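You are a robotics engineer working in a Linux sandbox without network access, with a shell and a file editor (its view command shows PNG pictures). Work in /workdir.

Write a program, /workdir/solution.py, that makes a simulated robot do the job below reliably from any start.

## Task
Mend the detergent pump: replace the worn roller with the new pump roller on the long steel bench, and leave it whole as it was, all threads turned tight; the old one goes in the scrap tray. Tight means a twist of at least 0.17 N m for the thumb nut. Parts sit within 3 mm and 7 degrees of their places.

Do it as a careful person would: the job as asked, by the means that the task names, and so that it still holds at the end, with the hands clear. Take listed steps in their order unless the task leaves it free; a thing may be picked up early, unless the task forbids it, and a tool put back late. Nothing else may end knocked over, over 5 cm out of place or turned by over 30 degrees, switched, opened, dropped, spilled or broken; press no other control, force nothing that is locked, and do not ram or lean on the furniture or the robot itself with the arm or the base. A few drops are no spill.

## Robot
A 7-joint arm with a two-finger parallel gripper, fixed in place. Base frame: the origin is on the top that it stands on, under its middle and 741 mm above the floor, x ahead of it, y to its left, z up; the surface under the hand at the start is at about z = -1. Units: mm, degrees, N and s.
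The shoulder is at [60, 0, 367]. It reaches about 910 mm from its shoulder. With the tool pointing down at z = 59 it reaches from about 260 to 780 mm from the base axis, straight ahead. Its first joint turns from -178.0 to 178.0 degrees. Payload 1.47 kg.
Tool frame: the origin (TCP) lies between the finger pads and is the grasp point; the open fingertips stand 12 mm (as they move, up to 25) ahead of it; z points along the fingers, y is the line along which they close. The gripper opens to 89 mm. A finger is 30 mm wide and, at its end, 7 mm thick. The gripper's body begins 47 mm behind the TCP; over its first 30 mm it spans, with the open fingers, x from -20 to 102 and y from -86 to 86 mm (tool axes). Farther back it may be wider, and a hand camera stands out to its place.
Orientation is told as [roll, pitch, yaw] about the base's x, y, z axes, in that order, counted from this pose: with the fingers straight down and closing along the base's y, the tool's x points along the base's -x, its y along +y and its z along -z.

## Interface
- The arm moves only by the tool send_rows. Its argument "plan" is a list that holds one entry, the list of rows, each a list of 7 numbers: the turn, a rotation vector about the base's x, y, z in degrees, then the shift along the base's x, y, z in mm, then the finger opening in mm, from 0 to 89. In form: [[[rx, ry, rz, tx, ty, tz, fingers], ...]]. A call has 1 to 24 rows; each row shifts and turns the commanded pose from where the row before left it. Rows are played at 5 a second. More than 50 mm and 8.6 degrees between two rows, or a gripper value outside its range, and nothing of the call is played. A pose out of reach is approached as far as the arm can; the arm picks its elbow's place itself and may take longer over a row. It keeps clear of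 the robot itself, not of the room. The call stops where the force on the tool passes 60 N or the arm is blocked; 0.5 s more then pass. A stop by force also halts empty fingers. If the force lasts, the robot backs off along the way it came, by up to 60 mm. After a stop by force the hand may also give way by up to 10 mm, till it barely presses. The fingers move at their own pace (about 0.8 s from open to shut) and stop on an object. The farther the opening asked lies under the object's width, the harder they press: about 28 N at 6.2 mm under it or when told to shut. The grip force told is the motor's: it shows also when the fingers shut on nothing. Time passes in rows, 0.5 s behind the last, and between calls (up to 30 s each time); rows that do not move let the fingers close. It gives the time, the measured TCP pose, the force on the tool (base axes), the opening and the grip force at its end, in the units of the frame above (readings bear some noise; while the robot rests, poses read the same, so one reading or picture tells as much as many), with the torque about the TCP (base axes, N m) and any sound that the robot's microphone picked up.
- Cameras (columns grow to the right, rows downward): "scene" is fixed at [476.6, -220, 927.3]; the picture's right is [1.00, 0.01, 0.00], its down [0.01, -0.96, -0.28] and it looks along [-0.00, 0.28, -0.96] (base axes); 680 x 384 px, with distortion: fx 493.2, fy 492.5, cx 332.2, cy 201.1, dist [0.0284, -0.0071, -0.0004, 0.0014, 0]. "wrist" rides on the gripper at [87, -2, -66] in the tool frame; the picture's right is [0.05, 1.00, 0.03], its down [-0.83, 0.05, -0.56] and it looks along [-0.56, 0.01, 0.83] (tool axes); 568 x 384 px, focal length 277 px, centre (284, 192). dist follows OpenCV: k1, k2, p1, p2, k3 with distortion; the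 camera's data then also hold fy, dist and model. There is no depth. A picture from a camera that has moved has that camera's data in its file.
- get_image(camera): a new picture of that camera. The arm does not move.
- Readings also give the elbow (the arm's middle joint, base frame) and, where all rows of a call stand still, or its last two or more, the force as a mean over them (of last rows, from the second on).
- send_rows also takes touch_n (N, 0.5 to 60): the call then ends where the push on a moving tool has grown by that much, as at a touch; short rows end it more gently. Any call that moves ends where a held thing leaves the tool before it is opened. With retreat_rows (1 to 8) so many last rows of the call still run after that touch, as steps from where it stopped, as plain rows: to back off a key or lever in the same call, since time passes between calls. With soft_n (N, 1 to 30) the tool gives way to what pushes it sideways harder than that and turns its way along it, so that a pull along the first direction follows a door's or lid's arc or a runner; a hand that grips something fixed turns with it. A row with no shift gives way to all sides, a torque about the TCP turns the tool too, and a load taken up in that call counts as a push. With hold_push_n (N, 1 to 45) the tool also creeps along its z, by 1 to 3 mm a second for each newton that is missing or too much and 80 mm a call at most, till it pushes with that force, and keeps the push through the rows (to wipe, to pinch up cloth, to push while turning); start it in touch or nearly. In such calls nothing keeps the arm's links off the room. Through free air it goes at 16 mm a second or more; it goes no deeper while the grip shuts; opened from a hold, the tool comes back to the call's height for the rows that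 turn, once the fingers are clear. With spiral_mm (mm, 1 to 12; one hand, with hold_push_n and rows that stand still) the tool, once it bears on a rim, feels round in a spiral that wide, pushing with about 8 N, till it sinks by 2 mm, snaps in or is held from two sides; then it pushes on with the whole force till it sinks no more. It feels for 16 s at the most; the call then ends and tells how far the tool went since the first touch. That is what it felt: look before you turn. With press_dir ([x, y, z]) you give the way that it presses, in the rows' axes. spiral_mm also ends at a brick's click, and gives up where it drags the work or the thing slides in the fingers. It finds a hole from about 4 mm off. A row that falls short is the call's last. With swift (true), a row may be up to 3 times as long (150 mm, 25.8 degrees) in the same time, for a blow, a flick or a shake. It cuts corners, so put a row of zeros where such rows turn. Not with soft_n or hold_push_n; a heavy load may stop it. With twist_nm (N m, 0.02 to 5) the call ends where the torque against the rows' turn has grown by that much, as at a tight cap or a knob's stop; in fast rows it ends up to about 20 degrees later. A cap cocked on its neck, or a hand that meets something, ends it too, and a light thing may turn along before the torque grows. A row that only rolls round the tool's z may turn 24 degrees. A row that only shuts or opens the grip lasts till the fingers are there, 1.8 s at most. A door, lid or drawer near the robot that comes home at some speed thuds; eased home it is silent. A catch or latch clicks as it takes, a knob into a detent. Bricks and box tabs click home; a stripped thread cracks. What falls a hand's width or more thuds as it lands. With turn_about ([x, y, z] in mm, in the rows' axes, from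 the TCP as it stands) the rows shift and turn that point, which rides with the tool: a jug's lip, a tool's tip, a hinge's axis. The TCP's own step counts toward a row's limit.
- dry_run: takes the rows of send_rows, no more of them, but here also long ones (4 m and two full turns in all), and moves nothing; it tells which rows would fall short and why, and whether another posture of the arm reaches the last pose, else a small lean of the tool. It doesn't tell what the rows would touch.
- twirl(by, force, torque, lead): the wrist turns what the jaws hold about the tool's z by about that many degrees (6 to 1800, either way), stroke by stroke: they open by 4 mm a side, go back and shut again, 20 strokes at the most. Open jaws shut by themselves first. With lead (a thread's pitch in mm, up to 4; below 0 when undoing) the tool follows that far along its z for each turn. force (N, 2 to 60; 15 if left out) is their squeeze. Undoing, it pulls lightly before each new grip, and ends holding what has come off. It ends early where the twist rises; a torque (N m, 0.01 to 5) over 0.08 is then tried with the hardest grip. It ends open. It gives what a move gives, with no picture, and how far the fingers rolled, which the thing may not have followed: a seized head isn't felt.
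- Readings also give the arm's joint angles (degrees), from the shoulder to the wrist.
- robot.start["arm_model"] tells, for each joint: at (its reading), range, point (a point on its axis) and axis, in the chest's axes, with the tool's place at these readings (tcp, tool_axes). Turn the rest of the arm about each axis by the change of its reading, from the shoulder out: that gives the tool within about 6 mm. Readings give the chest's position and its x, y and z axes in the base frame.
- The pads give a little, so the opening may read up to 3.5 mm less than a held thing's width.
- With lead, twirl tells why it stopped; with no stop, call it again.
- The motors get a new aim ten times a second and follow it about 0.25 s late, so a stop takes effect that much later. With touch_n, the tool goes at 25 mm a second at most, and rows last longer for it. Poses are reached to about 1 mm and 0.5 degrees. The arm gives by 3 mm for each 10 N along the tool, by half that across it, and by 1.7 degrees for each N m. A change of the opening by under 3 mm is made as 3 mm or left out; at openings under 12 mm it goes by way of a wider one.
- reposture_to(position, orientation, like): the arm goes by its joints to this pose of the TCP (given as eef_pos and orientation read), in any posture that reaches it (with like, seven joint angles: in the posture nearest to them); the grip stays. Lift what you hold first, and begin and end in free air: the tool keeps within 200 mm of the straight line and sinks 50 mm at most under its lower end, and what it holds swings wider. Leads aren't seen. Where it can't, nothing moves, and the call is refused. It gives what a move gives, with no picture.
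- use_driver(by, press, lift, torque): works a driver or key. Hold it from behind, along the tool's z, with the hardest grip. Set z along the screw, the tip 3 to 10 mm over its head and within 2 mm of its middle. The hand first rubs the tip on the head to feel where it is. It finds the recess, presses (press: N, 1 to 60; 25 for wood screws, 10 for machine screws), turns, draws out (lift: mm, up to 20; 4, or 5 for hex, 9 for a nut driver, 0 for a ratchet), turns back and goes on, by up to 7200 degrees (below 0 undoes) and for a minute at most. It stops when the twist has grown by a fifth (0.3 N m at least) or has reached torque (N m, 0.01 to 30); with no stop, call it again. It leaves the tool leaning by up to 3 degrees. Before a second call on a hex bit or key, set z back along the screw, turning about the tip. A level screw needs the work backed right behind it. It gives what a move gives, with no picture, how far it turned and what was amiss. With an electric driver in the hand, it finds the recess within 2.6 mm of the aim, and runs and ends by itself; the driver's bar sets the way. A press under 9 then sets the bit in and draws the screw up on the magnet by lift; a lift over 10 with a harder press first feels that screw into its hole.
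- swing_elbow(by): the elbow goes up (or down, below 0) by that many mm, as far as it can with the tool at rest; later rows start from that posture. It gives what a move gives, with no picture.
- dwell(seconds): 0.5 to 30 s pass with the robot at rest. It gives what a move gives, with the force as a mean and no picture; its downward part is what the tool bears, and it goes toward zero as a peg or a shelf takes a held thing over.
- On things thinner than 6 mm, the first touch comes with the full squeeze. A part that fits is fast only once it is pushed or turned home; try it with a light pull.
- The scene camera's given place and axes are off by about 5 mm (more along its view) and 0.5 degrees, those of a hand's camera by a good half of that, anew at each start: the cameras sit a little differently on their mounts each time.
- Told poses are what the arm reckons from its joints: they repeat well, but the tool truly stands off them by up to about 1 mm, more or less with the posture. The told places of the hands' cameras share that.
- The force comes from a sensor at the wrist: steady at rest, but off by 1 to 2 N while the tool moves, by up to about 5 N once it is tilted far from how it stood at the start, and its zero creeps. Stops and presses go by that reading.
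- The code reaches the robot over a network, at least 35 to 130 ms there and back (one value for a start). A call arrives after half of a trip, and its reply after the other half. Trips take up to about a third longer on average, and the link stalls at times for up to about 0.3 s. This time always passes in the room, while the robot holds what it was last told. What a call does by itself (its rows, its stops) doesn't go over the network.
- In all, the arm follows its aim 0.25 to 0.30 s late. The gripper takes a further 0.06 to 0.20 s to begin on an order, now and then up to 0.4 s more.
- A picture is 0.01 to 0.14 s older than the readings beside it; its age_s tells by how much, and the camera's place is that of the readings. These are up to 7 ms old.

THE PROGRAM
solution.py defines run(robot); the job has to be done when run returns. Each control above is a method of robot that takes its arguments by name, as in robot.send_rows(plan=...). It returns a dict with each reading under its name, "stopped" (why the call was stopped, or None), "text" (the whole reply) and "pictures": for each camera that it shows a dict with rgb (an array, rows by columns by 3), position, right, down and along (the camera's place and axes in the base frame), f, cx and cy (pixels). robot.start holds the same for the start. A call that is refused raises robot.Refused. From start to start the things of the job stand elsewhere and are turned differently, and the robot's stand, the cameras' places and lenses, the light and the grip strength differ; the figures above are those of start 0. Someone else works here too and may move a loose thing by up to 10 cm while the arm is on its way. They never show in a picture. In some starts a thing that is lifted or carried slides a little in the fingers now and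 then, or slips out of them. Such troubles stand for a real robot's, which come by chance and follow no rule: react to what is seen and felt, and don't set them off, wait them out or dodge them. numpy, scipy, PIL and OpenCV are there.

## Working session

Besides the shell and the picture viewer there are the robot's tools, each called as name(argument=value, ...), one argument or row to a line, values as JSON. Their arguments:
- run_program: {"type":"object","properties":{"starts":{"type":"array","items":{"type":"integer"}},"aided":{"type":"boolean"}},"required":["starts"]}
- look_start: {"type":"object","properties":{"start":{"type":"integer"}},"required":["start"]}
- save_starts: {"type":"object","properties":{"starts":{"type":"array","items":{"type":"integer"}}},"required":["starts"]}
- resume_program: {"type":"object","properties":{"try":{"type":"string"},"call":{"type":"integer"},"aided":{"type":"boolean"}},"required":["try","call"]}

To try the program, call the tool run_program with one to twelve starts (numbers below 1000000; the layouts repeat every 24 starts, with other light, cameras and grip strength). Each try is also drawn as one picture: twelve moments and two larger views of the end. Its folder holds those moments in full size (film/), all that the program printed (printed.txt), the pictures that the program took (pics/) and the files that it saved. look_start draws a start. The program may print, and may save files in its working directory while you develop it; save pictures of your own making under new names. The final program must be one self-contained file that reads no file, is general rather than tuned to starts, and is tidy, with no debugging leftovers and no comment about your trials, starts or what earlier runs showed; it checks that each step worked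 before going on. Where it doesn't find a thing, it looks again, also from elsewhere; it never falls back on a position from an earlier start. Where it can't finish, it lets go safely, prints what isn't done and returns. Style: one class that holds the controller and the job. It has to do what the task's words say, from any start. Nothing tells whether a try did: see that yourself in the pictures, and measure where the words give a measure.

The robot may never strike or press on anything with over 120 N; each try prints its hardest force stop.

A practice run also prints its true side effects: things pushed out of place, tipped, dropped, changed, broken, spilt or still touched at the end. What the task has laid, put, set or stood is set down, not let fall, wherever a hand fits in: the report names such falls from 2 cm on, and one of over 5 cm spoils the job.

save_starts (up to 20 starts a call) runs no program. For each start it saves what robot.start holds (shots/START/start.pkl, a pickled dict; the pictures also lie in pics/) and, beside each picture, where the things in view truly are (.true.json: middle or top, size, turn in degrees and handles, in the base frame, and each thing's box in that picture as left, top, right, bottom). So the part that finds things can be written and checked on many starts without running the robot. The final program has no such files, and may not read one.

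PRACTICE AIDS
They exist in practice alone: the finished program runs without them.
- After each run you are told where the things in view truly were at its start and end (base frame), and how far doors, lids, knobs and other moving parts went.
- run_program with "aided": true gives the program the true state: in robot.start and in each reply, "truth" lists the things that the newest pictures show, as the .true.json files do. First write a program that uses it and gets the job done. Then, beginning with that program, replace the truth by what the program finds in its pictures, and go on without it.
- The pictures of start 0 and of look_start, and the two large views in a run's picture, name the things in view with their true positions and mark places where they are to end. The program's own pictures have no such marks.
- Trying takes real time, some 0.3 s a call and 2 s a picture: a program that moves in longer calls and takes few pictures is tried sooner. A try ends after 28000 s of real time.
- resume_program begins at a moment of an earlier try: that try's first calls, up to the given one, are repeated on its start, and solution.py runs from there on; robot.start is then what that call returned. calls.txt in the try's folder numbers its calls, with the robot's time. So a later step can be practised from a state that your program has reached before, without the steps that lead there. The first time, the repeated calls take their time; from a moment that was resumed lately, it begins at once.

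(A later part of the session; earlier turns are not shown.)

View /workdir/runs/046_start48017/film.png

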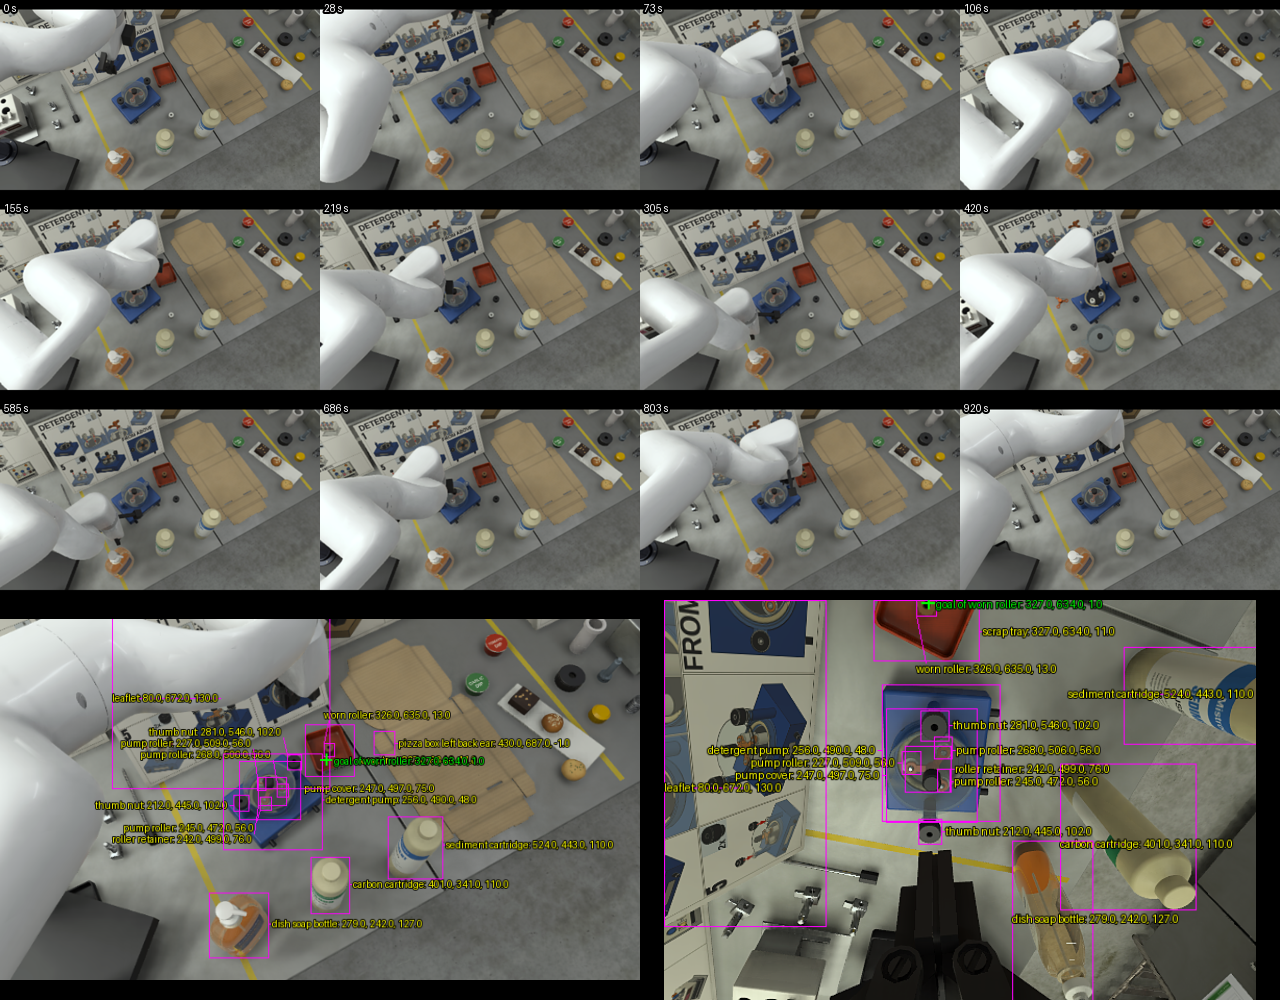

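run_program(
  starts=[48022,48023,72000,72001,72002,72005,72006,72007,72008,72009,72010,72011],
)

```text
start 48022: the program ran to its end; ended at 779 s after 518 calls; force stops 0; side effects: none; picture: runs/047_start48022/film.png
truly, at the start (base frame, mm): pump roller middle [235.0, -510.0, 57.0], turned -82.0 degrees; pump roller middle [348.0, -666.0, 11.0], turned -32.0 degrees; pump roller middle [273.0, -525.0, 57.0], turned -82.0 degrees; roller retainer middle [256.0, -527.0, 77.0], turned -82.0 degrees; pump cover middle [250.0, -528.0, 76.0], turned -82.0 degrees; thumb nut middle [241.0, -469.0, 103.0], turned 121.0 degrees; thumb nut middle [258.0, -587.0, 102.0], turned -82.0 degrees; worn roller middle [241.0, -550.0, 57.0], turned -82.0 degrees; scrap tray top [260.0, -667.0, 3.0], turned -91.0 degrees; detergent pump middle [239.0, -530.0, 50.0], turned -82.0 degrees; pivot pin middle [334.0, -268.0, 6.0], turned -174.0 degrees; draw lever middle [241.0, -198.0, 31.0], turned -82.0 degrees; draw lever middle [332.0, -226.0, 31.0], turned -100.0 degrees; leaflet middle [481.0, -493.0, 132.0], turned -84.0 degrees; draw lever middle [420.0, -211.0, 31.0], turned -69.0 degrees; scrap tray middle [260.0, -667.0, 13.0], turned -91.0 degrees
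truly, at the end (base frame, mm): pump roller middle [235.0, -510.0, 57.0], turned -83.0 degrees; pump roller middle [240.0, -549.0, 57.0], turned -32.0 degrees; pump roller middle [271.0, -525.0, 57.0], turned -83.0 degrees; roller retainer middle [255.0, -527.0, 77.0], turned -83.0 degrees; pump cover middle [249.0, -529.0, 76.0], turned -83.0 degrees; thumb nut middle [241.0, -469.0, 102.0], turned -166.0 degrees; thumb nut middle [256.0, -587.0, 102.0], turned -132.0 degrees; worn roller middle [259.0, -669.0, 15.0], turned -74.0 degrees; scrap tray top [260.0, -667.0, 3.0], turned -91.0 degrees; detergent pump middle [238.0, -529.0, 50.0], turned -83.0 degrees; scrap tray middle [260.0, -667.0, 13.0], turned -91.0 degrees; leaflet middle [481.0, -493.0, 132.0], turned -84.0 degrees; pizza box left back ear middle [280.0, -779.0, 1.0], turned to 0.0 degrees (shut 90.0, open 0.0); pizza box left side middle [173.0, -791.0, 1.0], turned to 0.0 degrees (shut 90.0, open 0.0); pizza box left lid wing middle [387.0, -776.0, 1.0], turned to 0.0 degrees (shut 90.0, open 0.0); pizza box left front ear middle [65.0, -804.0, 1.0], turned to 0.0 degrees (shut 90.0, open 0.0)
truly, parts that move: pizza box left back ear turns from 90 (shut) to 0 (open) degrees: 0 at the start, 0 to 0 on the way, 0 at the end; pizza box left side turns from 90 (shut) to 0 (open) degrees: 0 at the start, 0 to 0 on the way, 0 at the end; pizza box left front ear turns from 90 (shut) to 0 (open) degrees: 0 at the start, 0 to 0 on the way, 0 at the end; pizza box left lid wing turns from 90 (shut) to 0 (open) degrees: 0 at the start, 0 to 0 on the way, 0 at the end; pizza box front wall turns from 90 (shut) to 0 (open) degrees: -0 at the start, -0 to -0 on the way, -0 at the end; pizza box back wall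 turns from 90 (shut) to 0 (open) degrees: -0 at the start, -0 to -0 on the way, -0 at the end; pizza box lid turns from 90 (shut) to 0 (open) degrees: 0 at the start, 0 to 0 on the way, 0 at the end

start 48023: the program ran to its end; ended at 525 s after 352 calls; force stops 0; side effects: none; picture: runs/047_start48023/film.png
truly, at the start (base frame, mm): pump roller middle [531.0, 87.0, 51.0], turned -4.0 degrees; pump roller middle [572.0, 84.0, 51.0], turned -4.0 degrees; pump roller middle [582.0, -115.0, 4.0], turned -132.0 degrees; roller retainer middle [553.0, 103.0, 71.0], turned -4.0 degrees; pump cover middle [552.0, 97.0, 70.0], turned -4.0 degrees; thumb nut middle [492.0, 101.0, 97.0], turned -4.0 degrees; thumb nut middle [613.0, 93.0, 98.0], turned 160.0 degrees; worn roller middle [554.0, 120.0, 51.0], turned -4.0 degrees; scrap tray top [708.0, 40.0, -4.0], turned 64.0 degrees; detergent pump middle [552.0, 86.0, 43.0], turned -4.0 degrees; pivot pin middle [357.0, 232.0, -1.0], turned -104.0 degrees; draw lever middle [293.0, 183.0, 24.0], turned -20.0 degrees; leaflet middle [618.0, 292.0, 125.0], turned -14.0 degrees; draw lever middle [314.0, 269.0, 24.0], turned -5.0 degrees; scrap tray middle [708.0, 40.0, 6.0], turned 64.0 degrees; draw lever middle [340.0, 337.0, 24.0], turned -38.0 degrees
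truly, at the end (base frame, mm): pump roller middle [531.0, 87.0, 51.0], turned -4.0 degrees; pump roller middle [572.0, 84.0, 51.0], turned -4.0 degrees; pump roller middle [582.0, -115.0, 4.0], turned -132.0 degrees; roller retainer middle [620.0, -37.0, 1.0], turned -46.0 degrees; pump cover middle [448.0, -120.0, 27.0], turned -4.0 degrees; thumb nut middle [465.0, 177.0, 2.0], turned 164.0 degrees; thumb nut middle [536.0, -55.0, 2.0], turned 40.0 degrees; worn roller middle [425.0, 9.0, 4.0], turned 100.0 degrees; scrap tray top [708.0, 40.0, -4.0], turned 64.0 degrees; detergent pump middle [552.0, 86.0, 43.0], turned -4.0 degrees; draw lever middle [293.0, 183.0, 24.0], turned -20.0 degrees; pivot pin middle [357.0, 232.0, -1.0], turned -104.0 degrees; leaflet middle [618.0, 292.0, 125.0], turned -14.0 degrees; draw lever middle [314.0, 269.0, 24.0], turned -5.0 degrees; scrap tray middle [708.0, 40.0, 6.0], turned 64.0 degrees
truly, parts that move: pizza box left back ear turns from 90 (shut) to 0 (open) degrees: 0 at the start, 0 to 0 on the way, 0 at the end; pizza box left side turns from 90 (shut) to 0 (open) degrees: 0 at the start, 0 to 0 on the way, 0 at the end; pizza box left front ear turns from 90 (shut) to 0 (open) degrees: 0 at the start, 0 to 0 on the way, 0 at the end; pizza box left lid wing turns from 90 (shut) to 0 (open) degrees: 0 at the start, 0 to 0 on the way, 0 at the end; pizza box back wall turns from 90 (shut) to 0 (open) degrees: -0 at the start, -0 to -0 on the way, -0 at the end
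Stopped, as the scrap tray could not be made out. Not done: put the worn roller in the scrap tray, fit the new roller, refit the retainer, refit the cover, fasten the second thumb nut, fasten the first thumb nut.

start 72000: the program ran to its end; ended at 817 s after 539 calls; force stops 0; side effects: none; picture: runs/047_start72000/film.png
truly, at the start (base frame, mm): pump roller middle [280.0, 119.0, 10.0], turned 138.0 degrees; pump roller middle [493.0, 58.0, 56.0], turned -22.0 degrees; pump roller middle [487.0, 97.0, 56.0], turned -22.0 degrees; roller retainer middle [481.0, 81.0, 76.0], turned -22.0 degrees; pump cover middle [479.0, 76.0, 75.0], turned -22.0 degrees; thumb nut middle [424.0, 98.0, 102.0], turned 1.0 degrees; thumb nut middle [534.0, 54.0, 102.0], turned 7.0 degrees; worn roller middle [456.0, 73.0, 56.0], turned -22.0 degrees; scrap tray top [629.0, 10.0, 3.0], turned -10.0 degrees; detergent pump middle [475.0, 66.0, 49.0], turned -22.0 degrees; pizza box left front ear middle [691.0, -191.0, 0.0], turned to 0.0 degrees (shut 90.0, open 0.0)
truly, at the end (base frame, mm): pump roller middle [456.0, 72.0, 56.0], turned 128.0 degrees; pump roller middle [493.0, 57.0, 56.0], turned -22.0 degrees; pump roller middle [487.0, 97.0, 56.0], turned -22.0 degrees; roller retainer middle [481.0, 81.0, 76.0], turned -22.0 degrees; pump cover middle [479.0, 75.0, 75.0], turned -23.0 degrees; thumb nut middle [424.0, 98.0, 101.0], turned -114.0 degrees; thumb nut middle [533.0, 53.0, 101.0], turned -90.0 degrees; worn roller middle [631.0, 9.0, 14.0], turned 0.0 degrees; scrap tray top [629.0, 10.0, 3.0], turned -10.0 degrees; detergent pump middle [474.0, 66.0, 49.0], turned -22.0 degrees; scrap tray middle [629.0, 10.0, 13.0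], turned -10.0 degrees; leaflet middle [541.0, 307.0, 131.0], turned -14.0 degrees; pizza box left back ear middle [742.0, 20.0, 0.0], turned to 0.0 degrees (shut 90.0, open 0.0); pizza box left side middle [716.0, -85.0, 0.0], turned to 0.0 degrees (shut 90.0, open 0.0); pizza box left lid wing middle [775.0, 121.0, 0.0], turned to 0.0 degrees (shut 90.0, open 0.0); pizza box left front ear middle [691.0, -191.0, 0.0], turned to 0.0 degrees (shut 90.0, open 0.0)
truly, parts that move: pizza box left front ear turns from 90 (shut) to 0 (open) degrees: 0 at the start, 0 to 0 on the way, 0 at the end; pizza box left side turns from 90 (shut) to 0 (open) degrees: 0 at the start, 0 to 0 on the way, 0 at the end; pizza box left back ear turns from 90 (shut) to 0 (open) degrees: 0 at the start, 0 to 0 on the way, 0 at the end; pizza box left lid wing turns from 90 (shut) to 0 (open) degrees: 0 at the start, 0 to 0 on the way, 0 at the end; pizza box lid turns from 90 (shut) to 0 (open) degrees: 0 at the start, 0 to 0 on the way, 0 at the end; pizza box front wall turns from 90 (shut) to 0 (open) degrees: -0 at the start, -0 to -0 on the way, -0 at the end; pizza box back wall turns from 90 (shut) to 0 (open) degrees: -0 at the start, -0 to -0 on the way, -0 at the end

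start 72001: the program ran to its end; ended at 800 s after 517 calls; force stops 0; side effects: none; picture: runs/047_start72001/film.png
truly, at the start (base frame, mm): pump roller middle [451.0, 343.0, 52.0], turned 28.0 degrees; pump roller middle [485.0, 362.0, 52.0], turned 28.0 degrees; pump roller middle [640.0, 342.0, 7.0], turned 160.0 degrees; roller retainer middle [460.0, 368.0, 71.0], turned 28.0 degrees; pump cover middle [463.0, 362.0, 70.0], turned 28.0 degrees; thumb nut middle [412.0, 335.0, 97.0], turned -47.0 degrees; thumb nut middle [514.0, 390.0, 96.0], turned 28.0 degrees; worn roller middle [452.0, 382.0, 52.0], turned 28.0 degrees; scrap tray top [607.0, 445.0, 0.0], turned 23.0 degrees; carbon cartridge middle [477.0, 110.0, 109.0], turned 97.0 degrees; dish soap bottle middle [287.0, 208.0, 126.0], turned -95.0 degrees; detergent pump middle [467.0, 353.0, 45.0], turned 28.0 degrees
truly, at the end (base frame, mm): pump roller middle [451.0, 342.0, 52.0], turned 26.0 degrees; pump roller middle [485.0, 359.0, 52.0], turned 26.0 degrees; pump roller middle [453.0, 380.0, 52.0], turned 168.0 degrees; roller retainer middle [461.0, 366.0, 71.0], turned 26.0 degrees; pump cover middle [463.0, 360.0, 70.0], turned 26.0 degrees; thumb nut middle [411.0, 335.0, 96.0], turned 59.0 degrees; thumb nut middle [515.0, 386.0, 96.0], turned -34.0 degrees; worn roller middle [608.0, 446.0, 11.0], turned 40.0 degrees; scrap tray top [607.0, 445.0, 0.0], turned 23.0 degrees; detergent pump middle [467.0, 351.0, 45.0], turned 26.0 degrees; leaflet middle [426.0, 571.0, 129.0], turned 13.0 degrees; scrap tray middle [607.0, 445.0, 10.0], turned 23.0 degrees; carbon cartridge middle [477.0, 110.0, 109.0], turned 97.0 degrees; dish soap bottle middle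 [287.0, 208.0, 126.0], turned -95.0 degrees; pizza box left back ear middle [735.0, 406.0, -2.0], turned to 0.0 degrees (shut 90.0, open 0.0); pizza box left lid wing middle [719.0, 512.0, -2.0], turned to 0.0 degrees (shut 90.0, open 0.0)
truly, parts that move: pizza box left side turns from 90 (shut) to 0 (open) degrees: 0 at the start, 0 to 0 on the way, 0 at the end; pizza box left front ear turns from 90 (shut) to 0 (open) degrees: 0 at the start, 0 to 0 on the way, 0 at the end; pizza box left back ear turns from 90 (shut) to 0 (open) degrees: 0 at the start, 0 to 0 on the way, 0 at the end; pizza box left lid wing turns from 90 (shut) to 0 (open) degrees: 0 at the start, 0 to 0 on the way, 0 at the end; pizza box lid turns from 90 (shut) to 0 (open) degrees: 0 at the start, 0 to 0 on the way, 0 at the end; pizza box back wall turns from 90 (shut) to 0 (open) degrees: -0 at the start, -0 to -0 on the way, -0 at the end; pizza box front wall turns from 90 (shut) to 0 (open) degrees: -0 at the start, -0 to -0 on the way, -0 at the end

start 72002: the program ran to its end; ended at 734 s after 496 calls; force stops 0; side effects: none; picture: runs/047_start72002/film.png
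truly, at the start (base frame, mm): pump roller middle [247.0, -476.0, 58.0], turned -73.0 degrees; pump roller middle [259.0, -515.0, 58.0], turned -73.0 degrees; pump roller middle [194.0, -405.0, 10.0], turned 38.0 degrees; roller retainer middle [270.0, -490.0, 78.0], turned -73.0 degrees; pump cover middle [264.0, -492.0, 77.0], turned -73.0 degrees; thumb nut middle [246.0, -433.0, 105.0], turned 148.0 degrees; thumb nut middle [282.0, -551.0, 104.0], turned -73.0 degrees; worn roller middle [287.0, -485.0, 58.0], turned -73.0 degrees; scrap tray top [239.0, -670.0, 2.0], turned -90.0 degrees; detergent pump middle [254.0, -495.0, 50.0], turned -73.0 degrees; draw lever middle [246.0, -217.0, 30.0], turned -90.0 degrees; pivot pin middle [334.0, -261.0, 5.0], turned -175.0 degrees; tumbler middle [36.0, -590.0, 44.0], turned 105.0 degrees; draw lever middle [376.0, -198.0, 30.0], turned -80.0 degrees; leaflet middle [474.0, -490.0, 131.0], turned -85.0 degrees; scrap tray middle [239.0, -670.0, 12.0], turned -90.0 degrees
truly, at the end (base frame, mm): pump roller middle [247.0, -474.0, 58.0], turned -73.0 degrees; pump roller middle [259.0, -513.0, 58.0], turned -73.0 degrees; pump roller middle [287.0, -483.0, 58.0], turned 59.0 degrees; roller retainer middle [270.0, -489.0, 78.0], turned -73.0 degrees; pump cover middle [264.0, -491.0, 77.0], turned -73.0 degrees; thumb nut middle [246.0, -432.0, 104.0], turned -99.0 degrees; thumb nut middle [283.0, -549.0, 104.0], turned -55.0 degrees; worn roller middle [239.0, -671.0, 14.0], turned -76.0 degrees; scrap tray top [239.0, -670.0, 2.0], turned -90.0 degrees; detergent pump middle [254.0, -493.0, 50.0], turned -72.0 degrees; leaflet middle [474.0, -490.0, 131.0], turned -85.0 degrees; scrap tray middle [239.0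, -670.0, 12.0], turned -90.0 degrees; tumbler middle [36.0, -590.0, 44.0], turned 105.0 degrees; pizza box left back ear middle [264.0, -771.0, 0.0], turned to 0.0 degrees (shut 90.0, open 0.0); pizza box left lid wing middle [371.0, -771.0, 0.0], turned to 0.0 degrees (shut 90.0, open 0.0); pizza box left side middle [157.0, -779.0, 0.0], turned to 0.0 degrees (shut 90.0, open 0.0)
truly, parts that move: pizza box left back ear turns from 90 (shut) to 0 (open) degrees: 0 at the start, 0 to 0 on the way, 0 at the end; pizza box left side turns from 90 (shut) to 0 (open) degrees: 0 at the start, 0 to 0 on the way, 0 at the end; pizza box left front ear turns from 90 (shut) to 0 (open) degrees: 0 at the start, 0 to 0 on the way, 0 at the end; pizza box left lid wing turns from 90 (shut) to 0 (open) degrees: 0 at the start, 0 to 0 on the way, 0 at the end; pizza box lid turns from 90 (shut) to 0 (open) degrees: 0 at the start, 0 to 0 on the way, 0 at the end; pizza box back wall turns from 90 (shut) to 0 (open) degrees: -0 at the start, -0 to -0 on the way, -0 at the end

start 72005: the program ran to its end; ended at 841 s after 531 calls; force stops 0; side effects: none; picture: runs/047_start72005/film.png
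truly, at the start (base frame, mm): pump roller middle [299.0, -552.0, 51.0], turned -73.0 degrees; pump roller middle [311.0, -591.0, 51.0], turned -73.0 degrees; pump roller middle [236.0, -408.0, 3.0], turned 74.0 degrees; roller retainer middle [322.0, -566.0, 71.0], turned -73.0 degrees; pump cover middle [316.0, -568.0, 70.0], turned -73.0 degrees; thumb nut middle [299.0, -509.0, 99.0], turned -128.0 degrees; thumb nut middle [334.0, -627.0, 98.0], turned -73.0 degrees; worn roller middle [339.0, -561.0, 51.0], turned -73.0 degrees; scrap tray top [261.0, -721.0, -5.0], turned -96.0 degrees; kitchen roll middle [45.0, -432.0, 106.0], turned -136.0 degrees; dish soap bottle middle [34.0, -595.0, 121.0], turned -59.0 degrees
truly, at the end (base frame, mm): pump roller middle [297.0, -553.0, 51.0], turned -73.0 degrees; pump roller middle [310.0, -592.0, 51.0], turned -72.0 degrees; pump roller middle [338.0, -562.0, 51.0], turned 46.0 degrees; roller retainer middle [321.0, -567.0, 71.0], turned -72.0 degrees; pump cover middle [315.0, -569.0, 70.0], turned -72.0 degrees; thumb nut middle [296.0, -510.0, 98.0], turned 176.0 degrees; thumb nut middle [334.0, -628.0, 98.0], turned -94.0 degrees; worn roller middle [261.0, -719.0, 7.0], turned -85.0 degrees; scrap tray top [261.0, -721.0, -5.0], turned -96.0 degrees; detergent pump middle [305.0, -572.0, 43.0], turned -72.0 degrees; leaflet middle [513.0, -526.0, 124.0], turned -78.0 degrees; scrap tray middle [261.0, -721.0, 5.0], turned -96.0 degrees; dish soap bottle middle [34.0, -595.0, 121.0], turned -59.0 degrees; kitchen roll middle [45.0, -432.0, 106.0], turned -136.0 degrees; pizza box left back ear middle [341.0, -831.0, -7.0], turned to 0.0 degrees (shut 90.0, open 0.0); pizza box left lid wing middle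 [447.0, -817.0, -7.0], turned to 0.0 degrees (shut 90.0, open 0.0)
truly, parts that move: pizza box left back ear turns from 90 (shut) to 0 (open) degrees: 0 at the start, 0 to 0 on the way, 0 at the end; pizza box left lid wing turns from 90 (shut) to 0 (open) degrees: 0 at the start, 0 to 0 on the way, 0 at the end; pizza box left side turns from 90 (shut) to 0 (open) degrees: 0 at the start, 0 to 0 on the way, 0 at the end; pizza box left front ear turns from 90 (shut) to 0 (open) degrees: 0 at the start, 0 to 0 on the way, 0 at the end

start 72006: the program ran to its end; ended at 696 s after 477 calls; force stops 0; side effects: none; picture: runs/047_start72006/film.png
truly, at the start (base frame, mm): pump roller middle [291.0, -369.0, 52.0], turned -83.0 degrees; pump roller middle [384.0, -244.0, 5.0], turned 171.0 degrees; pump roller middle [328.0, -385.0, 52.0], turned -83.0 degrees; roller retainer middle [311.0, -387.0, 72.0], turned -83.0 degrees; pump cover middle [305.0, -387.0, 71.0], turned -83.0 degrees; thumb nut middle [297.0, -327.0, 99.0], turned 74.0 degrees; thumb nut middle [312.0, -448.0, 100.0], turned 32.0 degrees; worn roller middle [295.0, -409.0, 52.0], turned -83.0 degrees; scrap tray top [399.0, -537.0, -2.0], turned -79.0 degrees; detergent pump middle [294.0, -389.0, 45.0], turned -83.0 degrees; leaflet middle [533.0, -351.0, 126.0], turned -79.0 degrees; pivot pin middle [369.0, -138.0, 1.0], turned -169.0 degrees; scrap tray middle [399.0, -537.0, 8.0], turned -79.0 degrees; draw lever middle [327.0, -95.0, 26.0], turned -87.0 degrees; draw lever middle [420.0, -72.0, 26.0], turned -89.0 degrees; pizza box left side middle [249.0, -672.0, -5.0], turned to 0.0 degrees (shut 90.0, open 0.0)
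truly, at the end (base frame, mm): pump roller middle [290.0, -369.0, 52.0], turned -83.0 degrees; pump roller middle [294.0, -409.0, 52.0], turned -169.0 degrees; pump roller middle [327.0, -385.0, 52.0], turned -83.0 degrees; roller retainer middle [310.0, -387.0, 72.0], turned -83.0 degrees; pump cover middle [304.0, -387.0, 71.0], turned -83.0 degrees; thumb nut middle [297.0, -327.0, 98.0], turned -81.0 degrees; thumb nut middle [311.0, -448.0, 98.0], turned -10.0 degrees; worn roller middle [399.0, -537.0, 9.0], turned -59.0 degrees; scrap tray top [399.0, -537.0, -2.0], turned -79.0 degrees; detergent pump middle [293.0, -389.0, 45.0], turned -83.0 degrees; leaflet middle [533.0, -351.0, 126.0], turned -79.0 degrees; scrap tray middle [399.0, -537.0, 8.0], turned -79.0 degrees; pizza box left back ear middle [355.0, -652.0, -5.0], turned to 0.0 degrees (shut 90.0, open 0.0); pizza box left side middle [249.0, -672.0, -5.0], turned to 0.0 degrees (shut 90.0, open 0.0); pizza box left lid wing middle [461.0, -641.0, -5.0], turned to 0.0 degrees (shut 90.0, open 0.0); pivot pin middle [369.0, -138.0, 1.0], turned -169.0 degrees
truly, parts that move: pizza box left side turns from 90 (shut) to 0 (open) degrees: 0 at the start, 0 to 0 on the way, 0 at the end; pizza box left back ear turns from 90 (shut) to 0 (open) degrees: 0 at the start, 0 to 0 on the way, 0 at the end; pizza box left front ear turns from 90 (shut) to 0 (open) degrees: 0 at the start, 0 to 0 on the way, 0 at the end; pizza box left lid wing turns from 90 (shut) to 0 (open) degrees: 0 at the start, 0 to 0 on the way, 0 at the end; pizza box back wall turns from 90 (shut) to 0 (open) degrees: -0 at the start, -0 to -0 on the way, -0 at the end; pizza box front wall turns from 90 (shut) to 0 (open)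 degrees: -0 at the start, -0 to -0 on the way, -0 at the end; pizza box lid turns from 90 (shut) to 0 (open) degrees: 0 at the start, 0 to 0 on the way, 0 at the end

start 72007: the program ran to its end; ended at 727 s after 484 calls; force stops 0; side effects: none; picture: runs/047_start72007/film.png
truly, at the start (base frame, mm): pump roller middle [515.0, -337.0, 49.0], turned -65.0 degrees; pump roller middle [288.0, -305.0, 3.0], turned 138.0 degrees; pump roller middle [556.0, -340.0, 49.0], turned -65.0 degrees; roller retainer middle [540.0, -347.0, 69.0], turned -65.0 degrees; pump cover middle [535.0, -350.0, 68.0], turned -65.0 degrees; thumb nut middle [509.0, -295.0, 96.0], turned 138.0 degrees; thumb nut middle [560.0, -404.0, 96.0], turned -168.0 degrees; worn roller middle [533.0, -373.0, 49.0], turned -65.0 degrees; scrap tray top [624.0, -483.0, -5.0], turned 54.0 degrees; draw lever middle [390.0, -108.0, 23.0], turned -68.0 degrees; drip tray middle [221.0, -43.0, 1.0], turned -49.0 degrees; detergent pump middle [525.0, -354.0, 42.0], turned -65.0 degrees; pivot pin middle [470.0, -104.0, -2.0], turned -137.0 degrees
truly, at the end (base frame, mm): pump roller middle [515.0, -337.0, 49.0], turned -65.0 degrees; pump roller middle [532.0, -373.0, 49.0], turned 116.0 degrees; pump roller middle [555.0, -340.0, 49.0], turned -64.0 degrees; roller retainer middle [539.0, -348.0, 69.0], turned -64.0 degrees; pump cover middle [534.0, -350.0, 68.0], turned -64.0 degrees; thumb nut middle [508.0, -296.0, 95.0], turned -84.0 degrees; thumb nut middle [560.0, -404.0, 95.0], turned -21.0 degrees; worn roller middle [629.0, -487.0, 7.0], turned -42.0 degrees; scrap tray top [624.0, -483.0, -5.0], turned 54.0 degrees; detergent pump middle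 [524.0, -354.0, 42.0], turned -65.0 degrees; scrap tray middle [624.0, -483.0, 5.0], turned 54.0 degrees; leaflet middle [712.0, -211.0, 124.0], turned -49.0 degrees; pizza box left back ear middle [711.0, -561.0, -8.0], turned to 0.0 degrees (shut 90.0, open 0.0); pizza box left side middle [630.0, -631.0, -8.0], turned to 0.0 degrees (shut 90.0, open 0.0); pizza box left lid wing middle [797.0, -497.0, -8.0], turned to 0.0 degrees (shut 90.0, open 0.0); pivot pin middle [470.0, -104.0, -2.0], turned -137.0 degrees
truly, parts that move: pizza box left back ear turns from 90 (shut) to 0 (open) degrees: 0 at the start, 0 to 0 on the way, 0 at the end; pizza box left side turns from 90 (shut) to 0 (open) degrees: 0 at the start, 0 to 0 on the way, 0 at the end; pizza box left lid wing turns from 90 (shut) to 0 (open) degrees: 0 at the start, 0 to 0 on the way, 0 at the end; pizza box left front ear turns from 90 (shut) to 0 (open) degrees: 0 at the start, 0 to 0 on the way, 0 at the end; pizza box front wall turns from 90 (shut) to 0 (open) degrees: -0 at the start, -0 to -0 on the way, -0 at the end; pizza box back wall turns from 90 (shut) to 0 (open) degrees: -0 at the start, -0 to -0 on the way, -0 at the end

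start 72008: the program ran to its end; ended at 823 s after 520 calls; force stops 0; side effects: none; picture: runs/047_start72008/film.png
truly, at the start (base frame, mm): pump roller middle [285.0, -291.0, 5.0], turned 54.0 degrees; pump roller middle [480.0, -339.0, 52.0], turned -61.0 degrees; pump roller middle [502.0, -304.0, 52.0], turned -61.0 degrees; roller retainer middle [486.0, -313.0, 73.0], turned -61.0 degrees; pump cover middle [481.0, -316.0, 72.0], turned -61.0 degrees; thumb nut middle [451.0, -262.0, 99.0], turned 178.0 degrees; thumb nut middle [510.0, -369.0, 99.0], turned -61.0 degrees; worn roller middle [461.0, -303.0, 52.0], turned -61.0 degrees; scrap tray top [632.0, -400.0, -3.0], turned 128.0 degrees; pivot pin middle [440.0, -57.0, 0.0], turned -144.0 degrees; draw lever middle [357.0, -60.0, 25.0], turned -70.0 degrees; draw lever middle [419.0, 9.0, 25.0], turned -68.0 degrees; leaflet middle [682.0, -174.0, 126.0], turned -54.0 degrees; detergent pump middle [471.0, -321.0, 45.0], turned -61.0 degrees; draw lever middle [468.0, 85.0, 25.0], turned -32.0 degrees; ice cream tap middle [330.0, 160.0, 66.0], turned -49.0 degrees
truly, at the end (base frame, mm): pump roller middle [460.0, -303.0, 52.0], turned 34.0 degrees; pump roller middle [480.0, -340.0, 52.0], turned -61.0 degrees; pump roller middle [501.0, -304.0, 52.0], turned -61.0 degrees; roller retainer middle [486.0, -313.0, 73.0], turned -61.0 degrees; pump cover middle [481.0, -316.0, 72.0], turned -61.0 degrees; thumb nut middle [450.0, -262.0, 99.0], turned -74.0 degrees; thumb nut middle [510.0, -369.0, 99.0], turned -46.0 degrees; worn roller middle [632.0, -401.0, 9.0], turned -36.0 degrees; scrap tray top [632.0, -400.0, -3.0], turned 128.0 degrees; detergent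 pump middle [471.0, -321.0, 45.0], turned -61.0 degrees; scrap tray middle [632.0, -400.0, 7.0], turned 128.0 degrees; leaflet middle [682.0, -174.0, 126.0], turned -54.0 degrees; pizza box left back ear middle [648.0, -528.0, -5.0], turned to 0.0 degrees (shut 90.0, open 0.0); pizza box left side middle [562.0, -591.0, -5.0], turned to 0.0 degrees (shut 90.0, open 0.0); pizza box left lid wing middle [739.0, -472.0, -5.0], turned to 0.0 degrees (shut 90.0, open 0.0); pizza box left front ear middle [474.0, -656.0, -5.0], turned to 0.0 degrees (shut 90.0, open 0.0)
truly, parts that move: pizza box left back ear turns from 90 (shut) to 0 (open) degrees: 0 at the start, 0 to 0 on the way, 0 at the end; pizza box left front ear turns from 90 (shut) to 0 (open) degrees: 0 at the start, 0 to 0 on the way, 0 at the end; pizza box left side turns from 90 (shut) to 0 (open) degrees: 0 at the start, 0 to 0 on the way, 0 at the end; pizza box left lid wing turns from 90 (shut) to 0 (open) degrees: 0 at the start, 0 to 0 on the way, 0 at the end; pizza box lid turns from 90 (shut) to 0 (open) degrees: 0 at the start, 0 to 0 on the way, 0 at the end; pizza box back wall turns from 90 (shut) to 0 (open) degrees: -0 at the start, -0 to -0 on the way, -0 at the end

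start 72009: the program ran to its end; ended at 877 s after 555 calls; force stops 0; side effects: none; picture: runs/047_start72009/film.png
truly, at the start (base frame, mm): pump roller middle [112.0, 618.0, 58.0], turned 56.0 degrees; pump roller middle [61.0, 716.0, 11.0], turned 156.0 degrees; pump roller middle [93.0, 655.0, 58.0], turned 56.0 degrees; roller retainer middle [108.0, 645.0, 79.0], turned 56.0 degrees; pump cover middle [113.0, 642.0, 78.0], turned 57.0 degrees; thumb nut middle [79.0, 590.0, 105.0], turned 56.0 degrees; thumb nut middle [147.0, 693.0, 107.0], turned 169.0 degrees; worn roller middle [135.0, 652.0, 58.0], turned 57.0 degrees; scrap tray top [234.0, 766.0, 3.0], turned 69.0 degrees; draw lever middle [-40.0, 396.0, 31.0], turned 55.0 degrees; drip tray middle [-24.0, 242.0, 9.0], turned 102.0 degrees; pivot pin middle [-90.0, 495.0, 5.0], turned -31.0 degrees; ice cream tap middle [-234.0, 319.0, 68.0], turned 79.0 degrees
truly, at the end (base frame, mm): pump roller middle [112.0, 617.0, 58.0], turned 56.0 degrees; pump roller middle [135.0, 651.0, 58.0], turned 69.0 degrees; pump roller middle [94.0, 655.0, 58.0], turned 56.0 degrees; roller retainer middle [109.0, 645.0, 79.0], turned 56.0 degrees; pump cover middle [114.0, 641.0, 78.0], turned 56.0 degrees; thumb nut middle [79.0, 590.0, 105.0], turned 13.0 degrees; thumb nut middle [148.0, 693.0, 105.0], turned 155.0 degrees; worn roller middle [238.0, 781.0, 15.0], turned 78.0 degrees; scrap tray top [234.0, 767.0, 3.0], turned 69.0 degrees; detergent pump middle [123.0, 635.0, 51.0], turned 56.0 degrees; leaflet middle [-69.0, 763.0, 131.0], turned 59.0 degrees; scrap tray middle [234.0, 767.0, 13.0], turned 69.0 degrees; pizza box left back ear middle [265.0, 868.0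, 0.0], turned to 0.0 degrees (shut 90.0, open 0.0); pivot pin middle [-90.0, 495.0, 5.0], turned -31.0 degrees; pizza box left side middle [357.0, 812.0, 0.0], turned to 0.0 degrees (shut 90.0, open 0.0); pizza box left lid wing middle [178.0, 931.0, 0.0], turned to 0.0 degrees (shut 90.0, open 0.0)
truly, parts that move: pizza box left back ear turns from 90 (shut) to 0 (open) degrees: 0 at the start, 0 to 0 on the way, 0 at the end; pizza box left side turns from 90 (shut) to 0 (open) degrees: 0 at the start, 0 to 0 on the way, 0 at the end; pizza box left lid wing turns from 90 (shut) to 0 (open) degrees: 0 at the start, 0 to 0 on the way, 0 at the end; pizza box left front ear turns from 90 (shut) to 0 (open) degrees: 0 at the start, 0 to 0 on the way, 0 at the end; pizza box front wall turns from 90 (shut) to 0 (open) degrees: -0 at the start, -0 to -0 on the way, -0 at the end; pizza box wall top turns from 90 (shut) to 0 (open) degrees: 0 at the start, 0 to 0 on the way, 0 at the end; pizza box back wall turns from 90 (shut) to 0 (open) degrees: -0 at the start, -0 to -0 on the way, -0 at the end

start 72010: the program ran to its end; ended at 835 s after 519 calls; force stops 0; side effects: none; picture: runs/047_start72010/film.png
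truly, at the start (base frame, mm): pump roller middle [212.0, 457.0, 50.0], turned 50.0 degrees; pump roller middle [115.0, 369.0, 2.0], turned -103.0 degrees; pump roller middle [198.0, 496.0, 50.0], turned 50.0 degrees; roller retainer middle [211.0, 485.0, 70.0], turned 50.0 degrees; pump cover middle [216.0, 481.0, 69.0], turned 50.0 degrees; thumb nut middle [177.0, 434.0, 98.0], turned -33.0 degrees; thumb nut middle [256.0, 528.0, 98.0], turned 34.0 degrees; worn roller middle [238.0, 489.0, 50.0], turned 50.0 degrees; scrap tray top [263.0, 624.0, -6.0], turned 71.0 degrees; carbon cartridge middle [298.0, 283.0, 103.0], turned -17.0 degrees; detergent pump middle [224.0, 474.0, 42.0], turned 50.0 degrees; pizza box left front ear middle [538.0, 534.0, -8.0], turned to 0.0 degrees (shut 90.0, open 0.0)
truly, at the end (base frame, mm): pump roller middle [213.0, 456.0, 50.0], turned 49.0 degrees; pump roller middle [240.0, 487.0, 50.0], turned -123.0 degrees; pump roller middle [200.0, 495.0, 50.0], turned 50.0 degrees; roller retainer middle [213.0, 483.0, 70.0], turned 49.0 degrees; pump cover middle [217.0, 479.0, 69.0], turned 49.0 degrees; thumb nut middle [177.0, 433.0, 96.0], turned -32.0 degrees; thumb nut middle [258.0, 526.0, 96.0], turned 51.0 degrees; worn roller middle [261.0, 624.0, 6.0], turned 72.0 degrees; scrap tray top [263.0, 624.0, -6.0], turned 71.0 degrees; detergent pump middle [226.0, 472.0, 42.0], turned 49.0 degrees; carbon cartridge middle [298.0, 283.0, 103.0], turned -17.0 degrees; scrap tray middle [263.0, 624.0, 4.0], turned 71.0 degrees; leaflet middle [30.0, 644.0, 123.0], turned 47.0 degrees; pizza box left back ear middle [378.0, 680.0, -8.0], turned to 0.0 degrees (shut 90.0, open 0.0); pizza box left side middle [457.0,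 607.0, -8.0], turned to 0.0 degrees (shut 90.0, open 0.0); pizza box left lid wing middle [306.0, 759.0, -8.0], turned to 0.0 degrees (shut 90.0, open 0.0)
truly, parts that move: pizza box left front ear turns from 90 (shut) to 0 (open) degrees: 0 at the start, 0 to 0 on the way, 0 at the end; pizza box left back ear turns from 90 (shut) to 0 (open) degrees: 0 at the start, 0 to 0 on the way, 0 at the end; pizza box left side turns from 90 (shut) to 0 (open) degrees: 0 at the start, 0 to 0 on the way, 0 at the end; pizza box left lid wing turns from 90 (shut) to 0 (open) degrees: 0 at the start, 0 to 0 on the way, 0 at the end; pizza box back wall turns from 90 (shut) to 0 (open) degrees: -0 at the start, -0 to -0 on the way, -0 at the end

start 72011: the program ran to its end; ended at 811 s after 525 calls; force stops 0; side effects: none; picture: runs/047_start72011/film.png
truly, at the start (base frame, mm): pump roller middle [259.0, 375.0, 50.0], turned 48.0 degrees; pump roller middle [351.0, 316.0, 5.0], turned -171.0 degrees; pump roller middle [247.0, 412.0, 50.0], turned 48.0 degrees; roller retainer middle [259.0, 401.0, 69.0], turned 48.0 degrees; pump cover middle [264.0, 397.0, 69.0], turned 48.0 degrees; thumb nut middle [224.0, 354.0, 96.0], turned -59.0 degrees; thumb nut middle [303.0, 441.0, 96.0], turned 88.0 degrees; worn roller middle [285.0, 404.0, 50.0], turned 48.0 degrees; scrap tray top [399.0, 496.0, -2.0], turned 45.0 degrees; draw lever middle [-39.0, 337.0, 26.0], turned 60.0 degrees; draw lever middle [-67.0, 435.0, 26.0], turned 33.0 degrees; pivot pin middle [25.0, 365.0, 0.0], turned -60.0 degrees; draw lever middle [-18.0, 266.0, 26.0], turned 12.0 degrees; ice cream tap middle [-181.0, 285.0, 56.0], turned 37.0 degrees; leaflet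 middle [154.0, 606.0, 126.0], turned 34.0 degrees; leaflet middle [-297.0, 468.0, 126.0], turned 34.0 degrees
truly, at the end (base frame, mm): pump roller middle [261.0, 369.0, 50.0], turned 48.0 degrees; pump roller middle [288.0, 398.0, 50.0], turned -81.0 degrees; pump roller middle [249.0, 406.0, 50.0], turned 48.0 degrees; roller retainer middle [261.0, 394.0, 69.0], turned 48.0 degrees; pump cover middle [266.0, 391.0, 69.0], turned 48.0 degrees; thumb nut middle [227.0, 347.0, 94.0], turned 104.0 degrees; thumb nut middle [305.0, 434.0, 94.0], turned -4.0 degrees; worn roller middle [400.0, 496.0, 9.0], turned 46.0 degrees; scrap tray top [399.0, 496.0, -2.0], turned 45.0 degrees; detergent pump middle [273.0, 384.0, 43.0], turned 48.0 degrees; leaflet middle [154.0, 606.0, 126.0], turned 34.0 degrees; scrap tray middle [399.0, 496.0, 8.0], turned 45.0 degrees; soda crystals tub middle [316.0, 160.0, 49.0], turned -98.0 degrees; tumbler middle [528.0, 300.0, 40.0], turned -15.0 degrees; pizza box left back ear middle [501.0, 563.0, -5.0], turned to 0.0 degrees (shut 90.0, open 0.0); pizza box left side middle [562.0, 474.0, -5.0], turned to 0.0 degrees (shut 90.0, open 0.0)
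truly, parts that move: pizza box left back ear turns from 90 (shut) to 0 (open) degrees: 0 at the start, 0 to 0 on the way, 0 at the end; pizza box left side turns from 90 (shut) to 0 (open) degrees: 0 at the start, 0 to 0 on the way, 0 at the end; pizza box left front ear turns from 90 (shut) to 0 (open) degrees: 0 at the start, 0 to 0 on the way, 0 at the end; pizza box left lid wing turns from 90 (shut) to 0 (open) degrees: 0 at the start, 0 to 0 on the way, 0 at the end; pizza box lid turns from 90 (shut) to 0 (open) degrees: 0 at the start, 0 to 0 on the way, 0 at the end; pizza box back wall turns from 90 (shut) to 0 (open) degrees: -0 at the start, -0 to -0 on the way, -0 at the end
```

```bash
cd /workdir && sed -n '/def see_tray/,/^    def /p' dev/p[6-9]*.py; sed -n '/def scrap/,/^    def /p' dev/p9_job.py; sed -n '/def tray_outline/,/^def /p' dev/p3_models.py; grep -n "see_tray\|self.tray" dev/p[6-9]*.py; python3 -c "
from PIL import Image
import glob
fs=sorted(glob.glob('runs/047_start48023/pics/*_wrist.png'),key=lambda f:int(f.split('/')[-1].split('_')[0]))
print([f.split('/')[-1][:3] for f in fs])
fs=fs[-24:-12]
W=Image.new('RGB',(568*3,384*4))
for i,f in enumerate(fs):
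    W.paste(Image.open(f).resize((568,384)),(568*(i%3),384*(i//3)))
W.save('dev/a.png')
"
```

```text
    def see_tray(self, views, centre):
        """Searches the pictures for the scrap tray, at a place and round it."""
        def scene(x):
            top = np.append(x[:2], self.origin[2] + TRAY_HEIGHT)
            return [(view, placed(tray_outline, view, top, rz(x[2]), x[3])) for view in views[::-3]]

        for place in [*colour_spots(views, "red", np.append(centre[:2], self.origin[2] + 20), 330, 42)[:2], centre]:
            fits = [fit(scene, [*place[:2], yaw, 1], [8, 8, 15, 0.02], (9, 6, 3, 2)) for yaw in range(0, 180, 30)]
            x, shares = max(fits, key=lambda found: sum(found[1]))
            log('tray', x, np.array(shares))
            if agreed(shares) > 0.6:
                self.tray = np.append(x[:2], self.origin[2] + TRAY_FLOOR), x[2]
                self.chart()
                return True
        return False

    def fit_part(self, part, views, top, spans):
    def scrap(self, part):
        if part.where not in ("lost", "tray") or not self.in_tray(part):
            self.take(part)
            self.look_at_tray()
            tops = ground_grid(self.tray[0], 7, 7, self.tray[0][2] + part.height * self.scale).reshape(-1, 3)
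            if self.set_down(*self.best_pose(tops, self.offset, azimuth(tops[0]), opening=self.gape(part))[1:]) > 12:
                raise RuntimeError(f"the {part.name} did not get down into the tray")
            self.let_go("lost")
            if not self.in_tray(part):
                raise RuntimeError(f"the {part.name} does not show in the tray")
        part.where = "tray"

    def refit(self, part):
def tray_outline(eye):
    rows = []
    for turn in range(4):
        outward, along = rz(90 * turn).T[:2]
        places = TRAY_HALF[turn % 2] * outward + np.outer(np.linspace(-30, 30, 14), along)
        rows.append(edge_rows(places, along, outward, BLUE, -1, (eye - places) @ outward < 0.25 * eye[2]))
    return np.vstack(rows)


def fingertip(opening):
dev/p6_arm.py:13:        self.grid = self.relief = self.room = self.tray = self.held = None
dev/p7_pump.py:109:        self.see_tray(far, self.origin)
dev/p8_room.py:15:        if self.tray is not None and np.all(np.abs((place - self.tray[0]) @ rz(self.tray[1]))[:2] < TRAY_HALF):
dev/p8_room.py:43:        if self.tray is not None:
dev/p8_room.py:44:            across = np.abs((self.grid - self.tray[0]) @ rz(self.tray[1]))[..., :2]
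dev/p9_job.py:4:    def see_tray(self, views, centre):
dev/p9_job.py:15:                self.tray = np.append(x[:2], self.origin[2] + TRAY_FLOOR), x[2]
dev/p9_job.py:348:            if self.tray is None:
dev/p9_job.py:349:                self.search(lambda views: self.see_tray(views, self.origin), self.origin, "scrap tray")
dev/p9_job.py:350:            middle = self.tray[0]
dev/p9_job.py:354:            if not self.see_tray([view], middle):
dev/p9_job.py:355:                self.tray = None
dev/p9_job.py:356:            elif apart(self.tray[0], middle) < 5:
dev/p9_job.py:362:        log('in tray', [spot - self.tray[0] for spot in colour_spots([view], part.colour, self.tray[0] + 15 * UP, 36, part.radius)])
dev/p9_job.py:363:        return bool(colour_spots([view], part.colour, self.tray[0] + 15 * UP, 36, part.radius))
dev/p9_job.py:497:            tops = ground_grid(self.tray[0], 7, 7, self.tray[0][2] + part.height * self.scale).reshape(-1, 3)
['000', '007', '010', '014', '017', '021', '024', '028', '031', '035', '038', '042', '045', '049', '052', '057', '061', '064', '068', '077', '120', '128', '135', '185', '192', '199', '206', '220', '227', '240', '244', '252', '257', '260', '263', '267', '280', '287', '292', '295', '298', '302', '315', '322', '327', '330', '333', '336', '349', '355', '358', '362', '369', '375', '378', '381', '384']
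```

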